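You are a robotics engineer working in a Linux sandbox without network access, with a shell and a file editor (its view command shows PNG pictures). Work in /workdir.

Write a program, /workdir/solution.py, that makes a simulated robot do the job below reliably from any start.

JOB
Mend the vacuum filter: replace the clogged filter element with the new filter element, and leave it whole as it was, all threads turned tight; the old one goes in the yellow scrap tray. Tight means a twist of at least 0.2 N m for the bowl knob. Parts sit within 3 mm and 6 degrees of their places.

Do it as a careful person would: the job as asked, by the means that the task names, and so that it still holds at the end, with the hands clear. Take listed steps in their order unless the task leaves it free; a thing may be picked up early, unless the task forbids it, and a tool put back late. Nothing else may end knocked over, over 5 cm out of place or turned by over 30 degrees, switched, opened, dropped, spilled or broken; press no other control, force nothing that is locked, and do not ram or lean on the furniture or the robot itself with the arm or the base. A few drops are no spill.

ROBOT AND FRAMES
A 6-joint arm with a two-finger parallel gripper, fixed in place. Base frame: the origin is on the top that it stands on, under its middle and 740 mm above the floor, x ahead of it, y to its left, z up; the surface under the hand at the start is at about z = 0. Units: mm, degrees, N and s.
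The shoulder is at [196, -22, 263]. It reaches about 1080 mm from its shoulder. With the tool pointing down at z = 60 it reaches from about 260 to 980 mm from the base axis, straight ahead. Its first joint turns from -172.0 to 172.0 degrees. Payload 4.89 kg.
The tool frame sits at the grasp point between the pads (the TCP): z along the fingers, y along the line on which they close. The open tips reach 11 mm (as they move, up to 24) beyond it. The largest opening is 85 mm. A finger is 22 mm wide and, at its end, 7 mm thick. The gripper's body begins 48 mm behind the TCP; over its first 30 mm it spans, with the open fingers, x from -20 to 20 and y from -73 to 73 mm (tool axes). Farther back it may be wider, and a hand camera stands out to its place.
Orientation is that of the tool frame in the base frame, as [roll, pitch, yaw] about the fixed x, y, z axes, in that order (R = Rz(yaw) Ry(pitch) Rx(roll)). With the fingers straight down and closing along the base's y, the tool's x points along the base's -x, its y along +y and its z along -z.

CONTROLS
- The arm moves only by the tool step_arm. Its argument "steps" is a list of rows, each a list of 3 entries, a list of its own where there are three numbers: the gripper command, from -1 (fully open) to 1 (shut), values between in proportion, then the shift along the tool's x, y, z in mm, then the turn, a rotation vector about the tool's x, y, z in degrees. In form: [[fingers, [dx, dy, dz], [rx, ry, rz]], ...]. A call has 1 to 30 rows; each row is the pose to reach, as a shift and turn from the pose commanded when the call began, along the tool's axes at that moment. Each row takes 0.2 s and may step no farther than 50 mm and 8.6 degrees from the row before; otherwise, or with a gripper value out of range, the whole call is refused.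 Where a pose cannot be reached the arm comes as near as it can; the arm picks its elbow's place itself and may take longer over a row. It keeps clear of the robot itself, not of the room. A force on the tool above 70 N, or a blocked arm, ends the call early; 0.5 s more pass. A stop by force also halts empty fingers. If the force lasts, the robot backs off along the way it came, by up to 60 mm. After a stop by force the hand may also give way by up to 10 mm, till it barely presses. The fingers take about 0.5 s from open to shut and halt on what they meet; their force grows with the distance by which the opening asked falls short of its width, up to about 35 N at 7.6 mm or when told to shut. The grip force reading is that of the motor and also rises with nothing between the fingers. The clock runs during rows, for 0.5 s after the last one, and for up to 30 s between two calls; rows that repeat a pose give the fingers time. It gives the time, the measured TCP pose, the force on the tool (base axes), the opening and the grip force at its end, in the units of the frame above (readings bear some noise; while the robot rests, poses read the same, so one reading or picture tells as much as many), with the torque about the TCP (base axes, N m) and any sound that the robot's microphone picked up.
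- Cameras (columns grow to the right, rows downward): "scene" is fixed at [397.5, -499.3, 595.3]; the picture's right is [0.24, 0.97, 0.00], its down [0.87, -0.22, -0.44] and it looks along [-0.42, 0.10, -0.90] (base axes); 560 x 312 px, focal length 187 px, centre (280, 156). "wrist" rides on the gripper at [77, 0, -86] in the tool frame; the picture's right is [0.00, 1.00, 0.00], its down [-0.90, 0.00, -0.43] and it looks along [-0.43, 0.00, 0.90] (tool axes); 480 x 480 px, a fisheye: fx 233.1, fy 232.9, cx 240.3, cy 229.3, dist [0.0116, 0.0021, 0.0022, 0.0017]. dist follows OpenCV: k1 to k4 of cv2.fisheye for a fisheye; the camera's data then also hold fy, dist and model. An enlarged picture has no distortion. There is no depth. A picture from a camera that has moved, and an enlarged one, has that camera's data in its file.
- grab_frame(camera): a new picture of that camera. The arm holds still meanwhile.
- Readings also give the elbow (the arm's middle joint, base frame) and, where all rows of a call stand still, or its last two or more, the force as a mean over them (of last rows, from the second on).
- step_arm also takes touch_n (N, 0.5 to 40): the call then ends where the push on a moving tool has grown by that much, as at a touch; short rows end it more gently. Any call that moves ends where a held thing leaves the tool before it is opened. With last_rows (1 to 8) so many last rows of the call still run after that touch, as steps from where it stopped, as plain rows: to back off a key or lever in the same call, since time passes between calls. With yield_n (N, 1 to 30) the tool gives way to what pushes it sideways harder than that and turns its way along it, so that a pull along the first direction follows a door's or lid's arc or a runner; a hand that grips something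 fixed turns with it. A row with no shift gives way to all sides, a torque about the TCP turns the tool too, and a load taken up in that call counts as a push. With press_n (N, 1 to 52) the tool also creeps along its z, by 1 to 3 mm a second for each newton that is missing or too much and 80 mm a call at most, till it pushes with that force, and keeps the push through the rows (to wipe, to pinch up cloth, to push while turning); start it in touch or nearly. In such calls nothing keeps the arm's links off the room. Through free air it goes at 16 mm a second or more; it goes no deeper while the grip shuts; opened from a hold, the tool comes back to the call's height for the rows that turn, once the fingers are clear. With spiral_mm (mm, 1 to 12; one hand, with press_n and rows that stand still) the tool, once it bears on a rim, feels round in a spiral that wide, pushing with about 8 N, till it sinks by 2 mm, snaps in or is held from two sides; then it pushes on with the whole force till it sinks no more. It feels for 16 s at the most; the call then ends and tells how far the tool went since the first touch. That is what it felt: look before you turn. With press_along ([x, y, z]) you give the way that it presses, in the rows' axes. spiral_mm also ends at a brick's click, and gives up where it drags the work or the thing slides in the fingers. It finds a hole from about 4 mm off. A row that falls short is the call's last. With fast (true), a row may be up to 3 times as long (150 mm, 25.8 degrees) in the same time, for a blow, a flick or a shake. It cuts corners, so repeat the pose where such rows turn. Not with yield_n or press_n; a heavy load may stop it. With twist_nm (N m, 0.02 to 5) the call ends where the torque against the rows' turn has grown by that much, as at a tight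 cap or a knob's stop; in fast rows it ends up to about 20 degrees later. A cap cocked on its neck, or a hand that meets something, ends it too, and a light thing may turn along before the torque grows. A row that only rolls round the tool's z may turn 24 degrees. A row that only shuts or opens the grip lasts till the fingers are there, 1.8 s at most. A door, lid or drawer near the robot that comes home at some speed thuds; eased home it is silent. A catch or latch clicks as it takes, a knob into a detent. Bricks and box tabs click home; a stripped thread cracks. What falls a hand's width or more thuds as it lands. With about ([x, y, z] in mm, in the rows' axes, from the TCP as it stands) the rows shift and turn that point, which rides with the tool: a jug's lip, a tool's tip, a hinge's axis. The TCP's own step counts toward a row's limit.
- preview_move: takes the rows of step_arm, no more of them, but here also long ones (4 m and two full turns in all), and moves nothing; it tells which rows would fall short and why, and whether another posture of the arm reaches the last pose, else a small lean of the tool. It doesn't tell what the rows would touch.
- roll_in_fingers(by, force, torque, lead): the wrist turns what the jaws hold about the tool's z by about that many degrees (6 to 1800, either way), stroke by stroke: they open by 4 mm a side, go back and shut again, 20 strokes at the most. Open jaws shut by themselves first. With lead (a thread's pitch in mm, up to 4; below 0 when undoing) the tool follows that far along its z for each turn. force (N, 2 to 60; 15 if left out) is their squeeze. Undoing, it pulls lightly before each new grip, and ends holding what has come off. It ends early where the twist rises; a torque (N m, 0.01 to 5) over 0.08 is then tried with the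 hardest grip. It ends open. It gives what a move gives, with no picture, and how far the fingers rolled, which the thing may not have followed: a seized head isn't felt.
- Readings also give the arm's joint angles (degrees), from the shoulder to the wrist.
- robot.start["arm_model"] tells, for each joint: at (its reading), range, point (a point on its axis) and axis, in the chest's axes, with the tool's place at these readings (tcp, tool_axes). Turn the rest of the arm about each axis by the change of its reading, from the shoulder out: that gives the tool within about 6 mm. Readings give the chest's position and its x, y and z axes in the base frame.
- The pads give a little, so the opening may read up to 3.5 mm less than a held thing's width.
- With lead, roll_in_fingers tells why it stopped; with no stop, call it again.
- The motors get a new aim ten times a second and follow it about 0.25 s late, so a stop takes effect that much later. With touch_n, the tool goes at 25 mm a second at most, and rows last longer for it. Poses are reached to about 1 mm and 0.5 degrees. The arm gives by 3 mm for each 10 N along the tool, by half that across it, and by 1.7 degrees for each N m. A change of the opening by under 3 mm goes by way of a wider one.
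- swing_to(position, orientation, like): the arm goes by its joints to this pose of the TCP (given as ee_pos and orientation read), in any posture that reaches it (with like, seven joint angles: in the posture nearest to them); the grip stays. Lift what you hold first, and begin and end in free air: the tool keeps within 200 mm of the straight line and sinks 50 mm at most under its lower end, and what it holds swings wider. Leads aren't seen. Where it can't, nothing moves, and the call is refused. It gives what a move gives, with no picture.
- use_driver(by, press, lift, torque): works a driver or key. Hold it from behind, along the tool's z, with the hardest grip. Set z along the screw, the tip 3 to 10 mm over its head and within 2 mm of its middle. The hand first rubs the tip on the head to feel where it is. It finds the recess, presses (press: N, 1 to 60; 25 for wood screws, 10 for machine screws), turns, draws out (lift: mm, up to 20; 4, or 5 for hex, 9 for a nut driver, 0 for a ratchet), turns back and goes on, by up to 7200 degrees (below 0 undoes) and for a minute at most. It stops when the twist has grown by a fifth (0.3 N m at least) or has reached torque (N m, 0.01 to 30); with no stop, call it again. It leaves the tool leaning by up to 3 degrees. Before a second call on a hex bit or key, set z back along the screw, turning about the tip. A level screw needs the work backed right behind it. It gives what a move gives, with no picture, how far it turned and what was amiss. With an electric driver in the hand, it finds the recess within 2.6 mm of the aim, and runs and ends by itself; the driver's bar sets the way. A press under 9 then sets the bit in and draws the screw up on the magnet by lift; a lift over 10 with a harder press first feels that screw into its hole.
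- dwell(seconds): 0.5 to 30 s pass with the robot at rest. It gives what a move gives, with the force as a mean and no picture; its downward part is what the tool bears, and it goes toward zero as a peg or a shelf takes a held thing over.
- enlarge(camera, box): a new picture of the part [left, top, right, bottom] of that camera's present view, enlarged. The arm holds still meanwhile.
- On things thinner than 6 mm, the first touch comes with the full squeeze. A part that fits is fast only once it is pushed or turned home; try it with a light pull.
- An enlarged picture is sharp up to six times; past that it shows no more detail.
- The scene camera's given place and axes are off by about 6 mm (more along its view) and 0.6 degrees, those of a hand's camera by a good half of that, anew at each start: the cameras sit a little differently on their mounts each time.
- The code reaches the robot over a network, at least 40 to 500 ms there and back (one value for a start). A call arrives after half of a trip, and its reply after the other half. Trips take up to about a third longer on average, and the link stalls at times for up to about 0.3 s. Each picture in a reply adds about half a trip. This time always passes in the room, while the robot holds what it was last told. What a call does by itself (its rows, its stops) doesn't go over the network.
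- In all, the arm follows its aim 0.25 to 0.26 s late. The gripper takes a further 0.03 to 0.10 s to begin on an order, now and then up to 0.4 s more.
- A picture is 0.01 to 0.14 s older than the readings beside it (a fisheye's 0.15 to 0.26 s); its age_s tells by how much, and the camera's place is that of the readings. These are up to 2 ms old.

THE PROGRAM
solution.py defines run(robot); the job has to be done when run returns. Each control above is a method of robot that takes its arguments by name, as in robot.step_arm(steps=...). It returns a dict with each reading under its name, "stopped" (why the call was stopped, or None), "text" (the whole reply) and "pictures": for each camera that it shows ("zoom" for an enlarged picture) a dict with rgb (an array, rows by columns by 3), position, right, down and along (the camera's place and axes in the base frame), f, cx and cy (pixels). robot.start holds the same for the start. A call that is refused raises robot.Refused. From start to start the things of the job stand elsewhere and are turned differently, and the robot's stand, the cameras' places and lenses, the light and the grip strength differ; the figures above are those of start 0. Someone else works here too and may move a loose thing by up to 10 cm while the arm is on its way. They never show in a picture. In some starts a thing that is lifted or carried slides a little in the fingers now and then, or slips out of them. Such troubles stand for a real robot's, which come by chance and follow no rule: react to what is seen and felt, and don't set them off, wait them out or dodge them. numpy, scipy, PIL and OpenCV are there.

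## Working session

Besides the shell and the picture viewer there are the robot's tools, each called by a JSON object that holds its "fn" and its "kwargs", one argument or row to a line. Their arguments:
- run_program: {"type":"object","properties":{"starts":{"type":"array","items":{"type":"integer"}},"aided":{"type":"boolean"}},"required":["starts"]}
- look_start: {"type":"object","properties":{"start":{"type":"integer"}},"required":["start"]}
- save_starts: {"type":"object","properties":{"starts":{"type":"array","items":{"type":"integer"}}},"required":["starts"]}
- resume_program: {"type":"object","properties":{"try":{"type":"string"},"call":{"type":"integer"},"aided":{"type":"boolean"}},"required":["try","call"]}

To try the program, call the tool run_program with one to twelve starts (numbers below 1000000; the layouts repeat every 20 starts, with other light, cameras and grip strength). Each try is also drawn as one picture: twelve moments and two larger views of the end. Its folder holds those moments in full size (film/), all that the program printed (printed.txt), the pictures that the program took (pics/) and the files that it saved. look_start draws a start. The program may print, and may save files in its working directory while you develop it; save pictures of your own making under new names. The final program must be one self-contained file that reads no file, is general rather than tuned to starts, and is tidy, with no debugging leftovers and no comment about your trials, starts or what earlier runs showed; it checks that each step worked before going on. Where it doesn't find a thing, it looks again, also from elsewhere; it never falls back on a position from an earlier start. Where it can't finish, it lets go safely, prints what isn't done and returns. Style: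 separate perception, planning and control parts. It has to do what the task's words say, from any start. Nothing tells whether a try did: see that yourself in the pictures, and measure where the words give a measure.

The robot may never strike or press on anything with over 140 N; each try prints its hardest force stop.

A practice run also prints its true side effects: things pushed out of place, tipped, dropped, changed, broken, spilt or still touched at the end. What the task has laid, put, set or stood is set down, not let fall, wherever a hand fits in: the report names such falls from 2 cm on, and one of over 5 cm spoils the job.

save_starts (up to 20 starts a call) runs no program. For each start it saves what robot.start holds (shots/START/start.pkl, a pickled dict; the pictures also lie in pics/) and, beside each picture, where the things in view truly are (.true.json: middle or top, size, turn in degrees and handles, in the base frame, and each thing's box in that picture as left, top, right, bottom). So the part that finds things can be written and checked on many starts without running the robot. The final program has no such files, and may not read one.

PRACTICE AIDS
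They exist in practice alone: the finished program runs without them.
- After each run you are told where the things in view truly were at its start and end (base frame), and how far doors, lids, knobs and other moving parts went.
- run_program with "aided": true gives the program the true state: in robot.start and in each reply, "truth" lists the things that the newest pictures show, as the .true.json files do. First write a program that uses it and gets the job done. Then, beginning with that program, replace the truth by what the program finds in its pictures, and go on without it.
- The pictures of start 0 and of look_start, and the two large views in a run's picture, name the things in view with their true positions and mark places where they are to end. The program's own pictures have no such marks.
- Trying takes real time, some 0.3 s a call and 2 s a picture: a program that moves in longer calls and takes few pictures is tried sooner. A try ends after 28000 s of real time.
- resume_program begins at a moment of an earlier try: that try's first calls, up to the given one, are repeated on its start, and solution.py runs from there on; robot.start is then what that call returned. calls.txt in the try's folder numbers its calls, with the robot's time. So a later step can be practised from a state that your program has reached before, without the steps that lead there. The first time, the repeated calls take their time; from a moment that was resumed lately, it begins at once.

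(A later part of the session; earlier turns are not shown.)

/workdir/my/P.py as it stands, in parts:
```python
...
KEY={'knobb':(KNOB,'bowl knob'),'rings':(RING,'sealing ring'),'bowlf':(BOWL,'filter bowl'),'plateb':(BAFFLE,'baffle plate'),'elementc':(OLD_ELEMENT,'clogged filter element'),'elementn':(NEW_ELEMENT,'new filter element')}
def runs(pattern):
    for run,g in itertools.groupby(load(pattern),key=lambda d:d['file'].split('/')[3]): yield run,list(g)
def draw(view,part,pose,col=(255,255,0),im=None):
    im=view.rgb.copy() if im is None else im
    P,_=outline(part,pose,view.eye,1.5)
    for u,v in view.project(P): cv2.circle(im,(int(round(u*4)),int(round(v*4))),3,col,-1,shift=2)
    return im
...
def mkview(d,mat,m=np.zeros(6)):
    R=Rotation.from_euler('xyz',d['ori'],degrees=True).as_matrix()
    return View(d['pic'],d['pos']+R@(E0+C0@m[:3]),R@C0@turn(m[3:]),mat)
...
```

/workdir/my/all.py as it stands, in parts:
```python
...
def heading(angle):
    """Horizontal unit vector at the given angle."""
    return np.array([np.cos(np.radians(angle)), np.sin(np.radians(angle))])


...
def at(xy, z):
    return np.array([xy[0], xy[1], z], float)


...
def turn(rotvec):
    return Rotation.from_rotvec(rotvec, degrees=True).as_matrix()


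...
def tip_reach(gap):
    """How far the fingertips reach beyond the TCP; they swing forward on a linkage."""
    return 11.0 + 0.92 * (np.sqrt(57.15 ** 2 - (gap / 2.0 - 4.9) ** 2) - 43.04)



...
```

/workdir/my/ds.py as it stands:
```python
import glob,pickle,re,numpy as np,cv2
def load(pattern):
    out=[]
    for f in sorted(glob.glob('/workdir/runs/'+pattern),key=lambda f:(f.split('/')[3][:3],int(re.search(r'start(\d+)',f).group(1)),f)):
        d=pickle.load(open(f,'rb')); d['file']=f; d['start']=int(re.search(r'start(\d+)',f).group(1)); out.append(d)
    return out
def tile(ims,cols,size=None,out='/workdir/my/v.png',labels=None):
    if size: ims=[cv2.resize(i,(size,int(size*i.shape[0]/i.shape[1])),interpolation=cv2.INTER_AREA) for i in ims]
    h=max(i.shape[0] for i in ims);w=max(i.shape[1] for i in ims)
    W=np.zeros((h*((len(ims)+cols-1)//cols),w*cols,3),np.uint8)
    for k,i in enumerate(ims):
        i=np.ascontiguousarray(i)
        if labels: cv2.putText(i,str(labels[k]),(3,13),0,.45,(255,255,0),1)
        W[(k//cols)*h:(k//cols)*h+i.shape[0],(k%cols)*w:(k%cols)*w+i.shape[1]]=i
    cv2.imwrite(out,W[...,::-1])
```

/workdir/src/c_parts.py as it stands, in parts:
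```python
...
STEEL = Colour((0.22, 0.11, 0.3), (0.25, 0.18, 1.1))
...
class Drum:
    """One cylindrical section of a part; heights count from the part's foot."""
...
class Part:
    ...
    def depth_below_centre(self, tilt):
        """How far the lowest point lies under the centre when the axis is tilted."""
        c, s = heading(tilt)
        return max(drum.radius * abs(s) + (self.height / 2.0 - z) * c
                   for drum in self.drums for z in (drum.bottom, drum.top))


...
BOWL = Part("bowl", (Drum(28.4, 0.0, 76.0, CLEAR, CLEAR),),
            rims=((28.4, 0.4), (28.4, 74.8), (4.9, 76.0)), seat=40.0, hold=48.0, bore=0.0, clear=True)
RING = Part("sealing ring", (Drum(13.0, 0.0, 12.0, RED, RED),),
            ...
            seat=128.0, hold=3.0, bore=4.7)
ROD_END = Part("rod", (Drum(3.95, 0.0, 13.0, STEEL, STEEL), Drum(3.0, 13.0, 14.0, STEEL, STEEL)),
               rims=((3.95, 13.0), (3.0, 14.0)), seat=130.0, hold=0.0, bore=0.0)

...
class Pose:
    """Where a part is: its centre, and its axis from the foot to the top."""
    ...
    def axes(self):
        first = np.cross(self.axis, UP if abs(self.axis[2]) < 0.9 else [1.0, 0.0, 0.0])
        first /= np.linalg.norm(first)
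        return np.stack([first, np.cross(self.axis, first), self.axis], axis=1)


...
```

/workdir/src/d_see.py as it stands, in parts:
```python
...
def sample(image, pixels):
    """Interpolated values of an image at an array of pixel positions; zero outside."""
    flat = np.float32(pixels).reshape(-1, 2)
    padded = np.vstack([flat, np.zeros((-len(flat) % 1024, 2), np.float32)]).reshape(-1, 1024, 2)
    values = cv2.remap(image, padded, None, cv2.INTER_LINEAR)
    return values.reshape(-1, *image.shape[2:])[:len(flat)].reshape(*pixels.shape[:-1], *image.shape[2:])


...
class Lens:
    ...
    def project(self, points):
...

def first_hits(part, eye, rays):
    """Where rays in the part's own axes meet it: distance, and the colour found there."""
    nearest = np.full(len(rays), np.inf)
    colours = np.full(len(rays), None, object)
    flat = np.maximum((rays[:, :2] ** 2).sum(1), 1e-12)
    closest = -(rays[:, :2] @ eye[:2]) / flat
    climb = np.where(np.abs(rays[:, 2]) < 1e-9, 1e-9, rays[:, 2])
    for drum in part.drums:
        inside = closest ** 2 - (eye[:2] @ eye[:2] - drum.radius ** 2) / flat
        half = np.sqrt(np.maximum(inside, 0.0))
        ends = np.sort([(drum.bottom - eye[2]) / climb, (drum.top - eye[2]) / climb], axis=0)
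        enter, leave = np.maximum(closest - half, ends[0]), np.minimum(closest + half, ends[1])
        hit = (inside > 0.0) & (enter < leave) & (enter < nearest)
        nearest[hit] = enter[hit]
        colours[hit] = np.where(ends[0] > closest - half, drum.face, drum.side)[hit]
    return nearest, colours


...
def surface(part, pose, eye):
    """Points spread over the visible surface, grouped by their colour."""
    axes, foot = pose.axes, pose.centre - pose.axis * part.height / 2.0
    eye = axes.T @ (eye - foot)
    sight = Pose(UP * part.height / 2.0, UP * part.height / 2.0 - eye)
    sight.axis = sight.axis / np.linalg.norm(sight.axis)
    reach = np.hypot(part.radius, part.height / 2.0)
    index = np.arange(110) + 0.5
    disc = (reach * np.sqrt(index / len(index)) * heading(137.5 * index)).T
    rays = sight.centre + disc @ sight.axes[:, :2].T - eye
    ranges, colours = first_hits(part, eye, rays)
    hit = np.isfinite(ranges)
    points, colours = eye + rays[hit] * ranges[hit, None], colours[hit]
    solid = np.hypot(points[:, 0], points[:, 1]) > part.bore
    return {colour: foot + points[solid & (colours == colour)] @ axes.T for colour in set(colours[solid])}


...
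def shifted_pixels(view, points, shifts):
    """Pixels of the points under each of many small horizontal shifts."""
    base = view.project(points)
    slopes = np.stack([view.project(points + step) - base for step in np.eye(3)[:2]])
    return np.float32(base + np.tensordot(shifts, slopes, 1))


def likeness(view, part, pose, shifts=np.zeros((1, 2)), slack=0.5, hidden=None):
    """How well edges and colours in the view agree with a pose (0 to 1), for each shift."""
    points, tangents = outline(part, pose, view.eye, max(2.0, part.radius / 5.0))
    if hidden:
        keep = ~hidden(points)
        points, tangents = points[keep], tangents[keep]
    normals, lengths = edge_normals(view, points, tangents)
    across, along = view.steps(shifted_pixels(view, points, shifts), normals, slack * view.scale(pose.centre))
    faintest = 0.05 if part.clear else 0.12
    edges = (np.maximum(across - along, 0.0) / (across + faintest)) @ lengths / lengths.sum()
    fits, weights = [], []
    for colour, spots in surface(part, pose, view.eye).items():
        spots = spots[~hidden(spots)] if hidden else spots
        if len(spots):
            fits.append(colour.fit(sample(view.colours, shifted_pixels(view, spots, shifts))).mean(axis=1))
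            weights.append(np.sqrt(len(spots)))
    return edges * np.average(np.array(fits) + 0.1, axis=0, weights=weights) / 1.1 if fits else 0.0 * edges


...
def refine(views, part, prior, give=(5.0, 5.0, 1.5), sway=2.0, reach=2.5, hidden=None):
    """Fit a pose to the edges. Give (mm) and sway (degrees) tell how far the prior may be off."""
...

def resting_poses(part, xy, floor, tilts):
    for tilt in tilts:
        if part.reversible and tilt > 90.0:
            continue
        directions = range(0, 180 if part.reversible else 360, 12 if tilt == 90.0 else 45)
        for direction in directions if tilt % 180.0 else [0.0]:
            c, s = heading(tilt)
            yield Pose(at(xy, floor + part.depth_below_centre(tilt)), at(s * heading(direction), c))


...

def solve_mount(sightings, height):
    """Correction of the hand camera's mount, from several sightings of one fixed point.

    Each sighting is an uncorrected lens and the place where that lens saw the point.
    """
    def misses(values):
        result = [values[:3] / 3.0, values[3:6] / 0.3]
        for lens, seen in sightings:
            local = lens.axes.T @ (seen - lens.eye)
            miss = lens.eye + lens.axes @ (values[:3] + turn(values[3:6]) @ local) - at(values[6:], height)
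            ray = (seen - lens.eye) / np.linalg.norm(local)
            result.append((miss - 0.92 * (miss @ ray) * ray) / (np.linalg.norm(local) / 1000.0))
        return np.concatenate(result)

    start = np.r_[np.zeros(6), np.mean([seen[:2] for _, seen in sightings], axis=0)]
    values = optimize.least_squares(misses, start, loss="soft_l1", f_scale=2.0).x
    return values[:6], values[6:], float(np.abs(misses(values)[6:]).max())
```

```bash
cd /workdir && python - <<'E'
s=open('src/c_parts.py').read()
s=s.replace("rims=((28.4, 0.4), (28.4, 74.8), (4.9, 76.0)), seat","rims=((28.4, 0.4), (28.4, 74.8)), seat")
s=s.replace("Drum(3.95, 0.0, 13.0, STEEL, STEEL), Drum(3.0, 13.0, 14.0, STEEL, STEEL)","Drum(3.95, 0.0, 12.6, STEEL, STEEL), Drum(3.0, 12.6, 14.0, STEEL, STEEL)").replace("((3.95, 13.0), (3.0, 14.0))","((3.95, 12.6), (3.0, 14.0))")
open('src/c_parts.py','w').write(s)
s=open('src/d_see.py').read()
s=s.replace('''    """Pixels of the points under each of many small horizontal shifts."""
    base = view.project(points)
    slopes = np.stack([view.project(points + step) - base for step in np.eye(3)[:2]])''','''    """Pixels of the points under each of many small shifts."""
    base = view.project(points)
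    slopes = np.stack([view.project(points + step) - base for step in np.eye(3)])''')
s=s.replace("shifts=np.zeros((1, 2))","shifts=np.zeros((1, 3))")
s=s.replace('''    index = np.arange(110) + 0.5
    disc = (reach * np.sqrt(index / len(index)) * heading(137.5 * index)).T
    rays = sight.centre + disc @ sight.axes[:, :2].T - eye''','''    rays = disc_points(sight, reach, 110) - eye''')
s=s.replace('''def first_hits(''','''def disc_points(pose, radius, count):
    """Points spread evenly over a disc round a pose's centre, square to its axis."""
    index = np.arange(count) + 0.5
    return pose.centre + (radius * np.sqrt(index / count) * heading(137.5 * index)).T @ pose.axes[:, :2].T


def first_hits(''')
a=s.index("def resting_poses("); b=s.index("def solve_mount(")
s=s[:a]+'''def best_shift(view, part, pose, shifts, slack, hidden=None):
    scores = likeness(view, part, pose, shifts, slack, hidden)
    return Pose(pose.centre + shifts[scores.argmax()], pose.axis, float(scores.max()))


def resting_poses(part, xy, floor, tilt):
    around = 180 if tilt == 90.0 and (part.reversible or part.clear) else 360
    for direction in range(0, around, 12 if tilt == 90.0 else 45) if tilt % 180.0 else [0.0]:
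        c, s = heading(tilt)
        yield Pose(at(xy, floor + part.depth_below_centre(tilt)), at(s * heading(direction), c))


def closed_end_first(views, part, pose):
    """Point a clear bowl's axis at its closed end: two walls tint the view more than one."""
    evidence = 0.0
    for view in views:
        for sign in (1.0, -1.0):
            end, other = (pose.centre + side * (part.height / 2.0 - 1.0) * pose.axis for side in (sign, -sign))
            rays = disc_points(Pose(end, pose.axis), 0.8 * part.radius, 150) - view.eye
            beyond = view.eye + rays * ((other - view.eye) @ pose.axis / (rays @ pose.axis))[:, None]
            rays = rays[np.linalg.norm(beyond - other, axis=1) > part.radius]
            if len(rays):
                tint = np.median(sample(view.colours, view.project(view.eye + rays))[:, 1])
                area = np.sum(np.abs(rays @ pose.axis) / np.linalg.norm(rays, axis=1))
                evidence += sign * area * np.clip(tint - 0.107, -0.025, 0.025)
    return Pose(pose.centre, pose.axis if evidence >= 0.0 else -pose.axis, pose.score)


def recognise(views, part, xy, floor, span, tilts=None, give=1.5):
    """Best pose of a part that rests at about the given height within span of xy."""
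    step = max(min(part.radius / 8.0, 2.5), 0.6)
    ticks = np.arange(-round(span / step), round(span / step) + 1) * step
    shifts = np.array([(x, y, 0.0) for x in ticks for y in ticks if np.hypot(x, y) <= span + 1.0])
    found = []
    for tilt in tilts or [t for t in part.rests if t <= 90.0 or not (part.reversible or part.clear)]:
        guesses = [best_shift(views[-1], part, pose, shifts, 0.5 * step)
                   for pose in resting_poses(part, xy, floor, tilt)]
        for guess in sorted(guesses, key=lambda pose: -pose.score)[:3]:
            if part.clear and not tilts:
                guess = closed_end_first(views, part, guess)
            sway = (2.0, 2.0, 20.0) if tilt % 180.0 else 1.0
            found.append(refine(views, part, guess, (5.0, 5.0, give), sway, reach=1.0 + step))
    return max(found, key=lambda pose: pose.score)


def recognise_held(view, part, expected, tcp, axes, gap):
    """Pose of a part between the fingers, which may have slid or turned along the pads."""
    def hidden(points):
        sight = points[:, None] + np.linspace(0.0, 0.4, 14)[:, None] * (view.eye - points)[:, None]
        x, y, z = np.moveaxis((sight - tcp) @ axes, -1, 0)
        return ((np.abs(x) < 13.0) & (np.abs(y) > gap / 2.0 - 1.0) & (z < tip_reach(gap) + 1.0)).any(axis=1)

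    shifts = np.array([axes @ [x, 0.0, z] for x in np.arange(-8.0, 8.1, 1.0) for z in np.arange(-6.0, 16.1, 1.5)])
    give = 0.5 + 4.0 * np.sqrt(np.maximum(1.0 - axes[:, 1] ** 2, 0.0))
    found = []
    for swing in (0.0, -7.0, 7.0, -15.0, 15.0):
        turned = Pose(expected.centre, turn(swing * axes[:, 1]) @ expected.axis)
        guess = best_shift(view, part, turned, shifts, 0.6, hidden)
        found.append(refine([view], part, guess, give, 0.5 + 2.0 * np.abs(axes[:, 1]), 1.8, hidden))
        found[-1].score -= 0.002 * abs(swing)
    return max(found, key=lambda pose: pose.score)


'''+s[b:]
open('src/d_see.py','w').write(s)
E
cd my && python rec.py near && cat > held.py <<'E'
from P import *
import pickle
CAL=pickle.load(open('cal.pkl','rb')); ims=[];labs=[]
for run,g in runs('013_*/d*.pkl'):
    mat,m=CAL[g[0]['start']]
    for d in g:
        k,_,key=d['tag'].partition('_')
        if k not in('h0','h1','h2','h3'): continue
        part,n=KEY[key]; t=d['truth'][n]; v=mkview(d,mat,m); R=Rotation.from_euler('xyz',d['ori'],degrees=True).as_matrix(); tcp=np.array(d['pos'])
        if R[2,2]>-.995: continue
        exp=Pose(tcp+R[:,2]*(tip_reach(d['gap'])+part.hold-part.height/2),-R[:,2]); t0=time.time()
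        p=recognise_held(v,part,exp,tcp,R,d['gap'])
        e=R.T@(p.centre-t['centre'])
        print(run[4:],d['tag'],'meas',R.T@(p.centre-exp.centre),'err',e,'tilt',round(p.tilt,1),t['tilt'],round(p.score,2), '***' if np.abs(e).max()>1.5 else '')
        if np.abs(e).max()>1.5: ims.append(draw(v,part,p)); labs.append(d['tag'])
if ims: tile(ims[:15],5,380,labels=labs)
E
python held.py
```

```text
014_start1 elementn true tilt 0 got 1 [-1.06  0.4   2.52] 0.65
014_start9 plateb true tilt 19 got 157 [-5.    3.27 -3.98] 0.44
baffle plate 9 score [0.44 0.67 0.69 0.81] err 1.21 bad 1.0 time 0.6
bowl 12 score [0.48 0.55 0.6  0.68] err 1.21 bad 0.0 time 0.9
clogged element 9 score [0.5  0.62 0.64 0.78] err 1.6 bad 0.0 time 0.7
knob 10 score [0.41 0.65 0.68 0.74] err 0.71 bad 0.0 time 0.9
new element 21 score [0.48 0.63 0.66 0.81] err 1.43 bad 1.0 time 0.8
sealing ring 9 score [0.87 0.88 0.89 0.9 ] err 0.72 bad 0.0 time 0.6
start0 h0_knobb meas [-0.46  0.08  1.91] err [-1.02  0.1   1.74] tilt 0.5 0 0.56 ***
start0 h1_knobb meas [-1.12  0.06  1.02] err [-0.46 -0.83  1.15] tilt 1.3 2 0.58 
start0 h2_knobb meas [-1.19  0.08 -1.42] err [-0.86  0.23  1.61] tilt 1.9 2 0.63 ***
start0 h0_rings meas [0.5  0.09 2.28] err [-0.63  0.37  1.8 ] tilt 0.7 0 0.5 ***
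start0 h1_rings meas [0.93 0.08 1.69] err [-0.77  0.11  1.42] tilt 4.0 0 0.64 
start0 h2_rings meas [0.45 0.15 2.49] err [-1.79  0.36  2.01] tilt 0.7 1 0.71 ***
start0 h0_bowlf meas [2.95 0.03 1.69] err [-0.16 -0.18  1.13] tilt 0.4 0 0.3 
start0 h1_bowlf meas [-4.41  0.48  9.86] err [-6.25  0.22  8.89] tilt 14.7 0 0.3 ***
start0 h2_bowlf meas [ 0.14 -0.28 15.09] err [-2.71 -0.61  9.36] tilt 0.6 0 0.31 ***
start0 h0_plateb meas [ 1.07 -0.06  0.85] err [-0.1   0.48  0.63] tilt 0.2 0 0.36 
start0 h1_plateb meas [0.37 0.08 1.94] err [-0.69 -0.54  1.32] tilt 0.2 0 0.46 
start0 h2_plateb meas [0.53 0.02 1.67] err [-0.58  0.48  0.46] tilt 0.4 1 0.45 
start0 h0_elementc meas [ 1.34 -0.07 -0.27] err [0.26 0.2  0.16] tilt 0.1 0 0.58 
start0 h1_elementc meas [ 0.94 -0.02  0.01] err [0.15 0.28 0.94] tilt 0.3 0 0.64 
start0 h2_elementc meas [ 1.28 -0.08 -0.22] err [0.35 0.74 0.31] tilt 0.4 0 0.64 
start0 h0_elementn meas [-1.98  0.02  0.13] err [ 0.05 -0.02  0.2 ] tilt 0.2 0 0.6 
start0 h1_elementn meas [-1.83  0.   -0.15] err [ 0.17  0.18 -0.18] tilt 0.4 0 0.58 
start0 h3_elementn meas [-1.94  0.   -0.06] err [ 0.03  0.25 -0.5 ] tilt 0.7 1 0.54 
start0 h0_plateb meas [-0.44 -0.    0.33] err [-1.02  0.18  1.5 ] tilt 0.3 0 0.43 ***
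start0 h1_plateb meas [-0.81  0.08  0.88] err [-0.44  0.62  2.06] tilt 0.2 0 0.42 ***
start0 h3_plateb meas [-0.82  0.07  0.87] err [-1.11 -0.53  1.55] tilt 0.9 1 0.38 ***
start0 h0_bowlf meas [-8.54  0.41  9.8 ] err [-7.18  0.78  9.49] tilt 14.6 0 0.37 ***
start0 h1_bowlf meas [-0.97  0.06  1.33] err [ 0.61 -0.14  0.63] tilt 0.5 0 0.25 
start0 h3_bowlf meas [-8.25  0.35  9.48] err [-6.4  -0.09  9.57] tilt 14.9 0 0.3 ***
start0 h0_rings meas [-2.04  0.08  2.18] err [-1.44  0.3   2.05] tilt 1.2 0 0.76 ***
start0 h1_rings meas [-2.32  0.07  2.49] err [-0.89 -0.19  2.66] tilt 1.2 0 0.64 ***
start0 h3_rings meas [-2.45  0.11  2.67] err [-1.17  0.34  2.63] tilt 0.6 0 0.66 ***
start0 h0_knobb meas [-0.53  0.02  1.08] err [-0.48  0.51  0.89] tilt 0.7 1 0.58 
start0 h1_knobb meas [-0.99  0.05  1.59] err [-1.02  0.05  1.11] tilt 0.6 1 0.62 
start0 h3_knobb meas [-0.84  0.02  1.4 ] err [-0.9   0.    1.12] tilt 0.4 1 0.55 
start2 h0_knobb meas [-1.32 -0.    0.15] err [-1.14 -0.18  0.57] tilt 0.4 0 0.59 
start2 h1_knobb meas [ 0.12 -0.02  0.86] err [-0.72  0.22  0.59] tilt 1.7 2 0.59 
start2 h2_knobb meas [0.12 0.   0.89] err [-0.38  0.    0.7 ] tilt 0.7 0 0.68 
start2 h0_rings meas [-1.2   0.06  0.43] err [-0.84 -0.35  1.  ] tilt 1.4 1 0.5 
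start2 h1_rings meas [-1.36  0.01  0.75] err [-0.73  0.27  1.33] tilt 0.8 1 0.63 
start2 h2_rings meas [-0.98 -0.04  0.4 ] err [-0.83 -0.04  1.57] tilt 1.0 0 0.72 ***
start2 h0_bowlf meas [0.23 0.04 1.69] err [ 0.86 -0.25  0.92] tilt 0.7 0 0.32 
start2 h1_bowlf meas [0.2  0.03 1.55] err [0.25 0.17 1.18] tilt 0.8 0 0.39 
start2 h2_bowlf meas [0.16 0.05 2.51] err [ 0.31 -0.02  1.34] tilt 0.5 0 0.39 
start2 h0_plateb meas [-0.86 -0.   -1.04] err [-0.65  0.18  1.16] tilt 0.4 0 0.37 
start2 h1_plateb meas [-1.25 -0.01 -0.67] err [ 0.27 -0.08  1.02] tilt 0.4 0 0.39 
start2 h2_plateb meas [-1.04  0.03 -1.04] err [0.12 0.66 0.26] tilt 0.2 0 0.37 
start2 h0_elementc meas [ 0.34 -0.2  -1.  ] err [-0.02 -0.28 -0.39] tilt 0.7 1 0.6 
start2 h1_elementc meas [ 0.23 -0.21 -0.91] err [ 0.41  0.07 -0.1 ] tilt 0.8 1 0.67 
start2 h2_elementc meas [ 0.4  -0.19 -1.08] err [ 0.68 -0.02 -0.57] tilt 0.7 1 0.7 
start2 h0_elementn meas [ 0.93  0.06 -1.38] err [ 0.12  0.48 -0.51] tilt 0.4 0 0.59 
start2 h1_elementn meas [ 0.8   0.08 -1.26] err [ 0.17 -0.06 -0.6 ] tilt 0.3 0 0.63 
start2 h3_elementn meas [ 0.66  0.03 -1.15] err [ 0.05 -0.29 -0.49] tilt 0.1 0 0.56 
start2 h0_plateb meas [-0.96  0.02 -0.76] err [-0.4   0.26  0.94] tilt 0.2 0 0.4 
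start2 h1_plateb meas [-0.67  0.04 -1.1 ] err [-0.21 -0.23 -0.01] tilt 0.3 0 0.39 
start2 h3_plateb meas [-0.79  0.01 -0.92] err [-0.14  0.59  0.17] tilt 0.8 0 0.45 
start2 h0_bowlf meas [0.52 0.   1.85] err [ 0.28 -0.39  0.92] tilt 0.7 0 0.49 
start2 h1_bowlf meas [0.51 0.01 1.72] err [0.23 0.04 0.39] tilt 0.8 0 0.34 
start7 h0_knobb meas [-0.15  0.12  1.12] err [-0.08  0.36  0.5 ] tilt 0.5 0 0.57 
start7 h1_knobb meas [-0.46  0.11  2.04] err [ 0.04 -0.45  0.31] tilt 1.0 1 0.64 
start7 h2_knobb meas [-0.39  0.1   1.96] err [-0.44  0.25  0.43] tilt 1.2 2 0.62 
start7 h0_rings meas [0.26 0.13 0.79] err [0.13 0.29 0.83] tilt 2.2 0 0.47 
start7 h1_rings meas [-0.32  0.16  1.38] err [-0.95  0.52  1.32] tilt 1.2 0 0.65 
start7 h2_rings meas [-0.35  0.11 -1.03] err [-0.67  0.53  1.86] tilt 0.5 0 0.68 ***
start7 h0_bowlf meas [2.55 0.17 1.27] err [0.76 0.07 0.52] tilt 0.2 0 0.29 
start7 h1_bowlf meas [2.45 0.18 1.29] err [0.26 0.38 0.54] tilt 0.4 0 0.35 
start7 h2_bowlf meas [2.44 0.17 1.32] err [0.29 0.36 0.38] tilt 0.8 0 0.41 
start7 h0_plateb meas [0.86 0.15 0.32] err [-0.02  0.66  0.79] tilt 0.3 0 0.36 
start7 h1_plateb meas [0.69 0.15 0.57] err [0.11 0.47 0.66] tilt 0.4 0 0.44 
start7 h2_plateb meas [0.72 0.12 0.43] err [-0.64 -0.18  0.51] tilt 0.4 1 0.4 
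start7 h0_elementc meas [ 2.14  0.18 -0.87] err [ 0.51  0.27 -1.  ] tilt 0.5 0 0.57 
start7 h1_elementc meas [ 1.3   0.12 -0.27] err [-0.23  0.29 -0.7 ] tilt 1.0 0 0.65 
start7 h2_elementc meas [ 2.    0.22 -0.72] err [ 0.34 -0.16 -0.57] tilt 0.5 1 0.7 
start7 h0_elementn meas [1.2  0.18 0.36] err [ 0.35  0.72 -0.66] tilt 0.1 0 0.62 
start7 h1_elementn meas [1.07 0.21 0.44] err [ 0.89 -0.03 -0.28] tilt 0.0 0 0.6 
start7 h3_elementn meas [1.13 0.17 0.36] err [ 0.45  0.11 -0.07] tilt 0.1 0 0.56 
start7 h0_plateb meas [0.54 0.12 0.97] err [ 0.01 -0.39  0.55] tilt 0.4 0 0.44 
start7 h1_plateb meas [0.3  0.16 1.26] err [ 0.47  0.12 -0.47] tilt 0.1 0 0.41 
start7 h3_plateb meas [0.36 0.16 1.31] err [ 0.31 -0.25 -0.01] tilt 0.2 0 0.44 
start7 h0_bowlf meas [-0.42  0.28  0.15] err [0.31 0.37 0.16] tilt 0.5 0 0.42 
start7 h1_bowlf meas [-2.25  0.18  6.54] err [-1.1   0.46  6.73] tilt 0.1 0 0.32 ***
start7 h3_bowlf meas [-0.57  0.2   0.19] err [ 0.24  0.11 -0.41] tilt 0.4 0 0.33 
start7 h0_rings meas [-1.57  0.14  2.18] err [-0.73  0.42  1.93] tilt 3.1 0 0.74 ***
start7 h1_rings meas [-1.12  0.13  1.63] err [-0.58  0.48  1.09] tilt 1.4 0 0.64 
start7 h3_rings meas [-1.02  0.14  1.54] err [-1.05 -0.06  1.6 ] tilt 1.2 0 0.66 ***
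start7 h0_knobb meas [-0.5   0.17 -0.05] err [ 0.01 -0.08 -0.17] tilt 1.3 2 0.61 
start7 h1_knobb meas [-0.65  0.14  0.13] err [-0.77  0.43  0.21] tilt 1.1 2 0.61 
start7 h3_knobb meas [-0.65  0.14  0.14] err [-0.75  0.62  0.41] tilt 0.5 2 0.58 
```

```bash
cd /workdir; ls; wc -l src/* my/*.py; cat src/a_head.py src/b_geom.py src/c_parts.py
```

```text
my
pics
runs
shots
solution.py
src
start0
    16 src/a_head.py
    53 src/b_geom.py
   114 src/c_parts.py
   308 src/d_see.py
   199 src/e_arm.py
    34 my/P.py
   690 my/all.py
    32 my/collect.py
    43 my/colstat.py
    27 my/dev.py
    39 my/dims.py
    15 my/ds.py
    16 my/held.py
    17 my/leantest.py
   109 my/lib0.py
    20 my/ortho.py
   195 my/proto.py
    19 my/rec.py
    12 my/sheet.py
    25 my/t.py
   237 my/tossdata.py
  2220 total
"""Replace the clogged element of the vacuum filter.

The filter is a stack on a threaded rod: element, baffle, bowl, sealing ring, knob.
The stack is taken off and parked on the bench, the old element is set in the scrap
tray, and the stack is rebuilt on the new element and tightened.

Lengths are in mm and angles in degrees, in the base frame unless stated otherwise.
"""
import re
from dataclasses import dataclass, field

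import cv2
import numpy as np
from scipy import ndimage, optimize
from scipy.spatial.transform import Rotation


# ======================================================================================
# Geometry
# ======================================================================================

UP = np.array([0.0, 0.0, 1.0])


def heading(angle):
    """Horizontal unit vector at the given angle."""
    return np.array([np.cos(np.radians(angle)), np.sin(np.radians(angle))])


def bearing(vector):
    return float(np.degrees(np.arctan2(vector[1], vector[0])))


def wrap(angle):
    return (angle + 180.0) % 360.0 - 180.0


def at(xy, z):
    return np.array([xy[0], xy[1], z], float)


def distance(a, b):
    """Horizontal distance between two points."""
    return float(np.hypot(a[0] - b[0], a[1] - b[1]))


def turn(rotvec):
    return Rotation.from_rotvec(rotvec, degrees=True).as_matrix()


def rotvec_of(matrix):
    return Rotation.from_matrix(matrix).as_rotvec(degrees=True)


def tool_down(yaw, lean=0.0):
    """Tool axes: fingers down, camera side towards yaw, wrist leaning to that side."""
    c, s = heading(yaw)
    return np.array([[c, s, 0.0], [s, -c, 0.0], [0.0, 0.0, -1.0]]) @ turn([0.0, -lean, 0.0])


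def yaw_and_lean(axes):
    yaw = bearing(axes[:, 1]) + 90.0
    return yaw, float(np.degrees(np.arctan2(-axes[:2, 2] @ heading(yaw), -axes[2, 2])))


def tip_reach(gap):
    """How far the fingertips reach beyond the TCP; they swing forward on a linkage."""
    return 11.0 + 0.92 * (np.sqrt(57.15 ** 2 - (gap / 2.0 - 4.9) ** 2) - 43.04)



# ======================================================================================
# The parts
# ======================================================================================

@dataclass(frozen=True)
class Colour:
    """Log red/green, log blue/green and log brightness, all relative to the bench mat."""
    middle: tuple
    spread: tuple

    def fit(self, colours):
        off = (colours - np.float32(self.middle)) / np.float32(self.spread)
        return np.exp(-0.5 * np.minimum((off ** 2).sum(-1), 6.0) ** 2)


MAT = Colour((0.02, 0.0, -0.2), (0.10, 0.07, 1.1))
BLACK = Colour((0.28, 0.13, -0.85), (0.17, 0.14, 0.75))
GLOSSY_BLACK = Colour((0.17, 0.07, -1.0), (0.28, 0.16, 0.70))
WHITE = Colour((0.29, 0.07, 0.2), (0.14, 0.11, 0.80))
BROWN = Colour((0.48, -0.14, -0.7), (0.17, 0.17, 0.90))
CLEAR = Colour((0.13, 0.125, 0.0), (0.13, 0.075, 0.70))
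GREEN = Colour((-0.38, -0.14, -0.5), (0.24, 0.20, 1.0))
RED = Colour((1.35, 0.0, -0.5), (0.70, 0.35, 1.0))
BRASS = Colour((0.55, -0.75, -0.3), (0.35, 0.65, 1.4))
STEEL = Colour((0.22, 0.11, 0.3), (0.25, 0.18, 1.1))
YELLOW = Colour((0.56, -1.15, -0.1), (0.28, 0.65, 1.3))
BLUE = Colour((-0.35, 0.72, 0.0), (0.50, 0.36, 1.2))


@dataclass(frozen=True)
class Drum:
    """One cylindrical section of a part; heights count from the part's foot."""
    radius: float
    bottom: float
    top: float
    side: Colour
    face: Colour


@dataclass(frozen=True)
class Part:
    name: str
    drums: tuple
    rims: tuple             # (radius, height) of the circles that show as edges
    seat: float             # height of its foot in the assembled filter
    hold: float             # height of the fingertips above its foot when held upright
    bore: float             # radius of its hole
    reversible: bool = False
    clear: bool = False
    rests: tuple = (0.0, 90.0, 180.0)   # tilts at which it can rest on the bench

    @property
    def height(self):
        return self.drums[-1].top

    @property
    def radius(self):
        return max(drum.radius for drum in self.drums)

    def depth_below_centre(self, tilt):
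        """How far the lowest point lies under the centre when the axis is tilted."""
        c, s = heading(tilt)
        return max(drum.radius * abs(s) + (self.height / 2.0 - z) * c
                   for drum in self.drums for z in (drum.bottom, drum.top))


def element(name, pleats):
    drums = (Drum(20.2, 0.0, 4.0, GLOSSY_BLACK, BLACK), Drum(19.9, 4.0, 52.0, pleats, pleats),
             Drum(20.2, 52.0, 56.0, GLOSSY_BLACK, BLACK))
    return Part(name, drums, rims=((20.2, 0.0), (20.2, 56.0), (9.0, 0.0), (9.0, 56.0)),
                seat=40.0, hold=41.0, bore=9.0, reversible=True)


OLD_ELEMENT = element("clogged element", BROWN)
NEW_ELEMENT = element("new element", WHITE)
BAFFLE = Part("baffle plate", (Drum(21.7, 0.0, 3.8, GREEN, GREEN), Drum(8.9, 3.8, 15.0, GREEN, GREEN)),
              rims=((21.7, 0.4), (21.7, 3.8), (8.9, 3.8), (8.9, 14.6), (4.5, 0.3), (4.5, 14.6)),
              seat=96.0, hold=6.5, bore=4.7, rests=(0.0, 156.0, 180.0))
BOWL = Part("bowl", (Drum(28.4, 0.0, 76.0, CLEAR, CLEAR),),
            rims=((28.4, 0.4), (28.4, 74.8)), seat=40.0, hold=48.0, bore=0.0, clear=True)
RING = Part("sealing ring", (Drum(13.0, 0.0, 12.0, RED, RED),),
            rims=((13.0, 0.3), (13.0, 11.7), (4.4, 0.3), (4.4, 11.7)),
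            seat=116.0, hold=2.0, bore=4.7, reversible=True)
KNOB = Part("knob", (Drum(8.5, 0.0, 5.4, BRASS, BRASS), Drum(16.5, 5.4, 18.0, GLOSSY_BLACK, BLACK)),
            rims=((8.5, 0.0), (16.5, 5.4), (16.5, 17.8), (4.4, 0.0), (4.9, 18.0)),
            seat=128.0, hold=3.0, bore=4.7)
ROD_END = Part("rod", (Drum(3.95, 0.0, 12.6, STEEL, STEEL), Drum(3.0, 12.6, 14.0, STEEL, STEEL)),
               rims=((3.95, 12.6), (3.0, 14.0)), seat=130.0, hold=0.0, bore=0.0)

ROD_TOP = ROD_END.seat + ROD_END.height


@dataclass
class Pose:
    """Where a part is: its centre, and its axis from the foot to the top."""
    centre: np.ndarray
    axis: np.ndarray
    score: float = 0.0

    @property
    def tilt(self):
        return float(np.degrees(np.arccos(np.clip(self.axis[2], -1.0, 1.0))))

    @property
    def axes(self):
        first = np.cross(self.axis, UP if abs(self.axis[2]) < 0.9 else [1.0, 0.0, 0.0])
        first /= np.linalg.norm(first)
        return np.stack([first, np.cross(self.axis, first), self.axis], axis=1)


def standing(part, xy, foot):
    return Pose(at(xy, foot + part.height / 2.0), UP)
```

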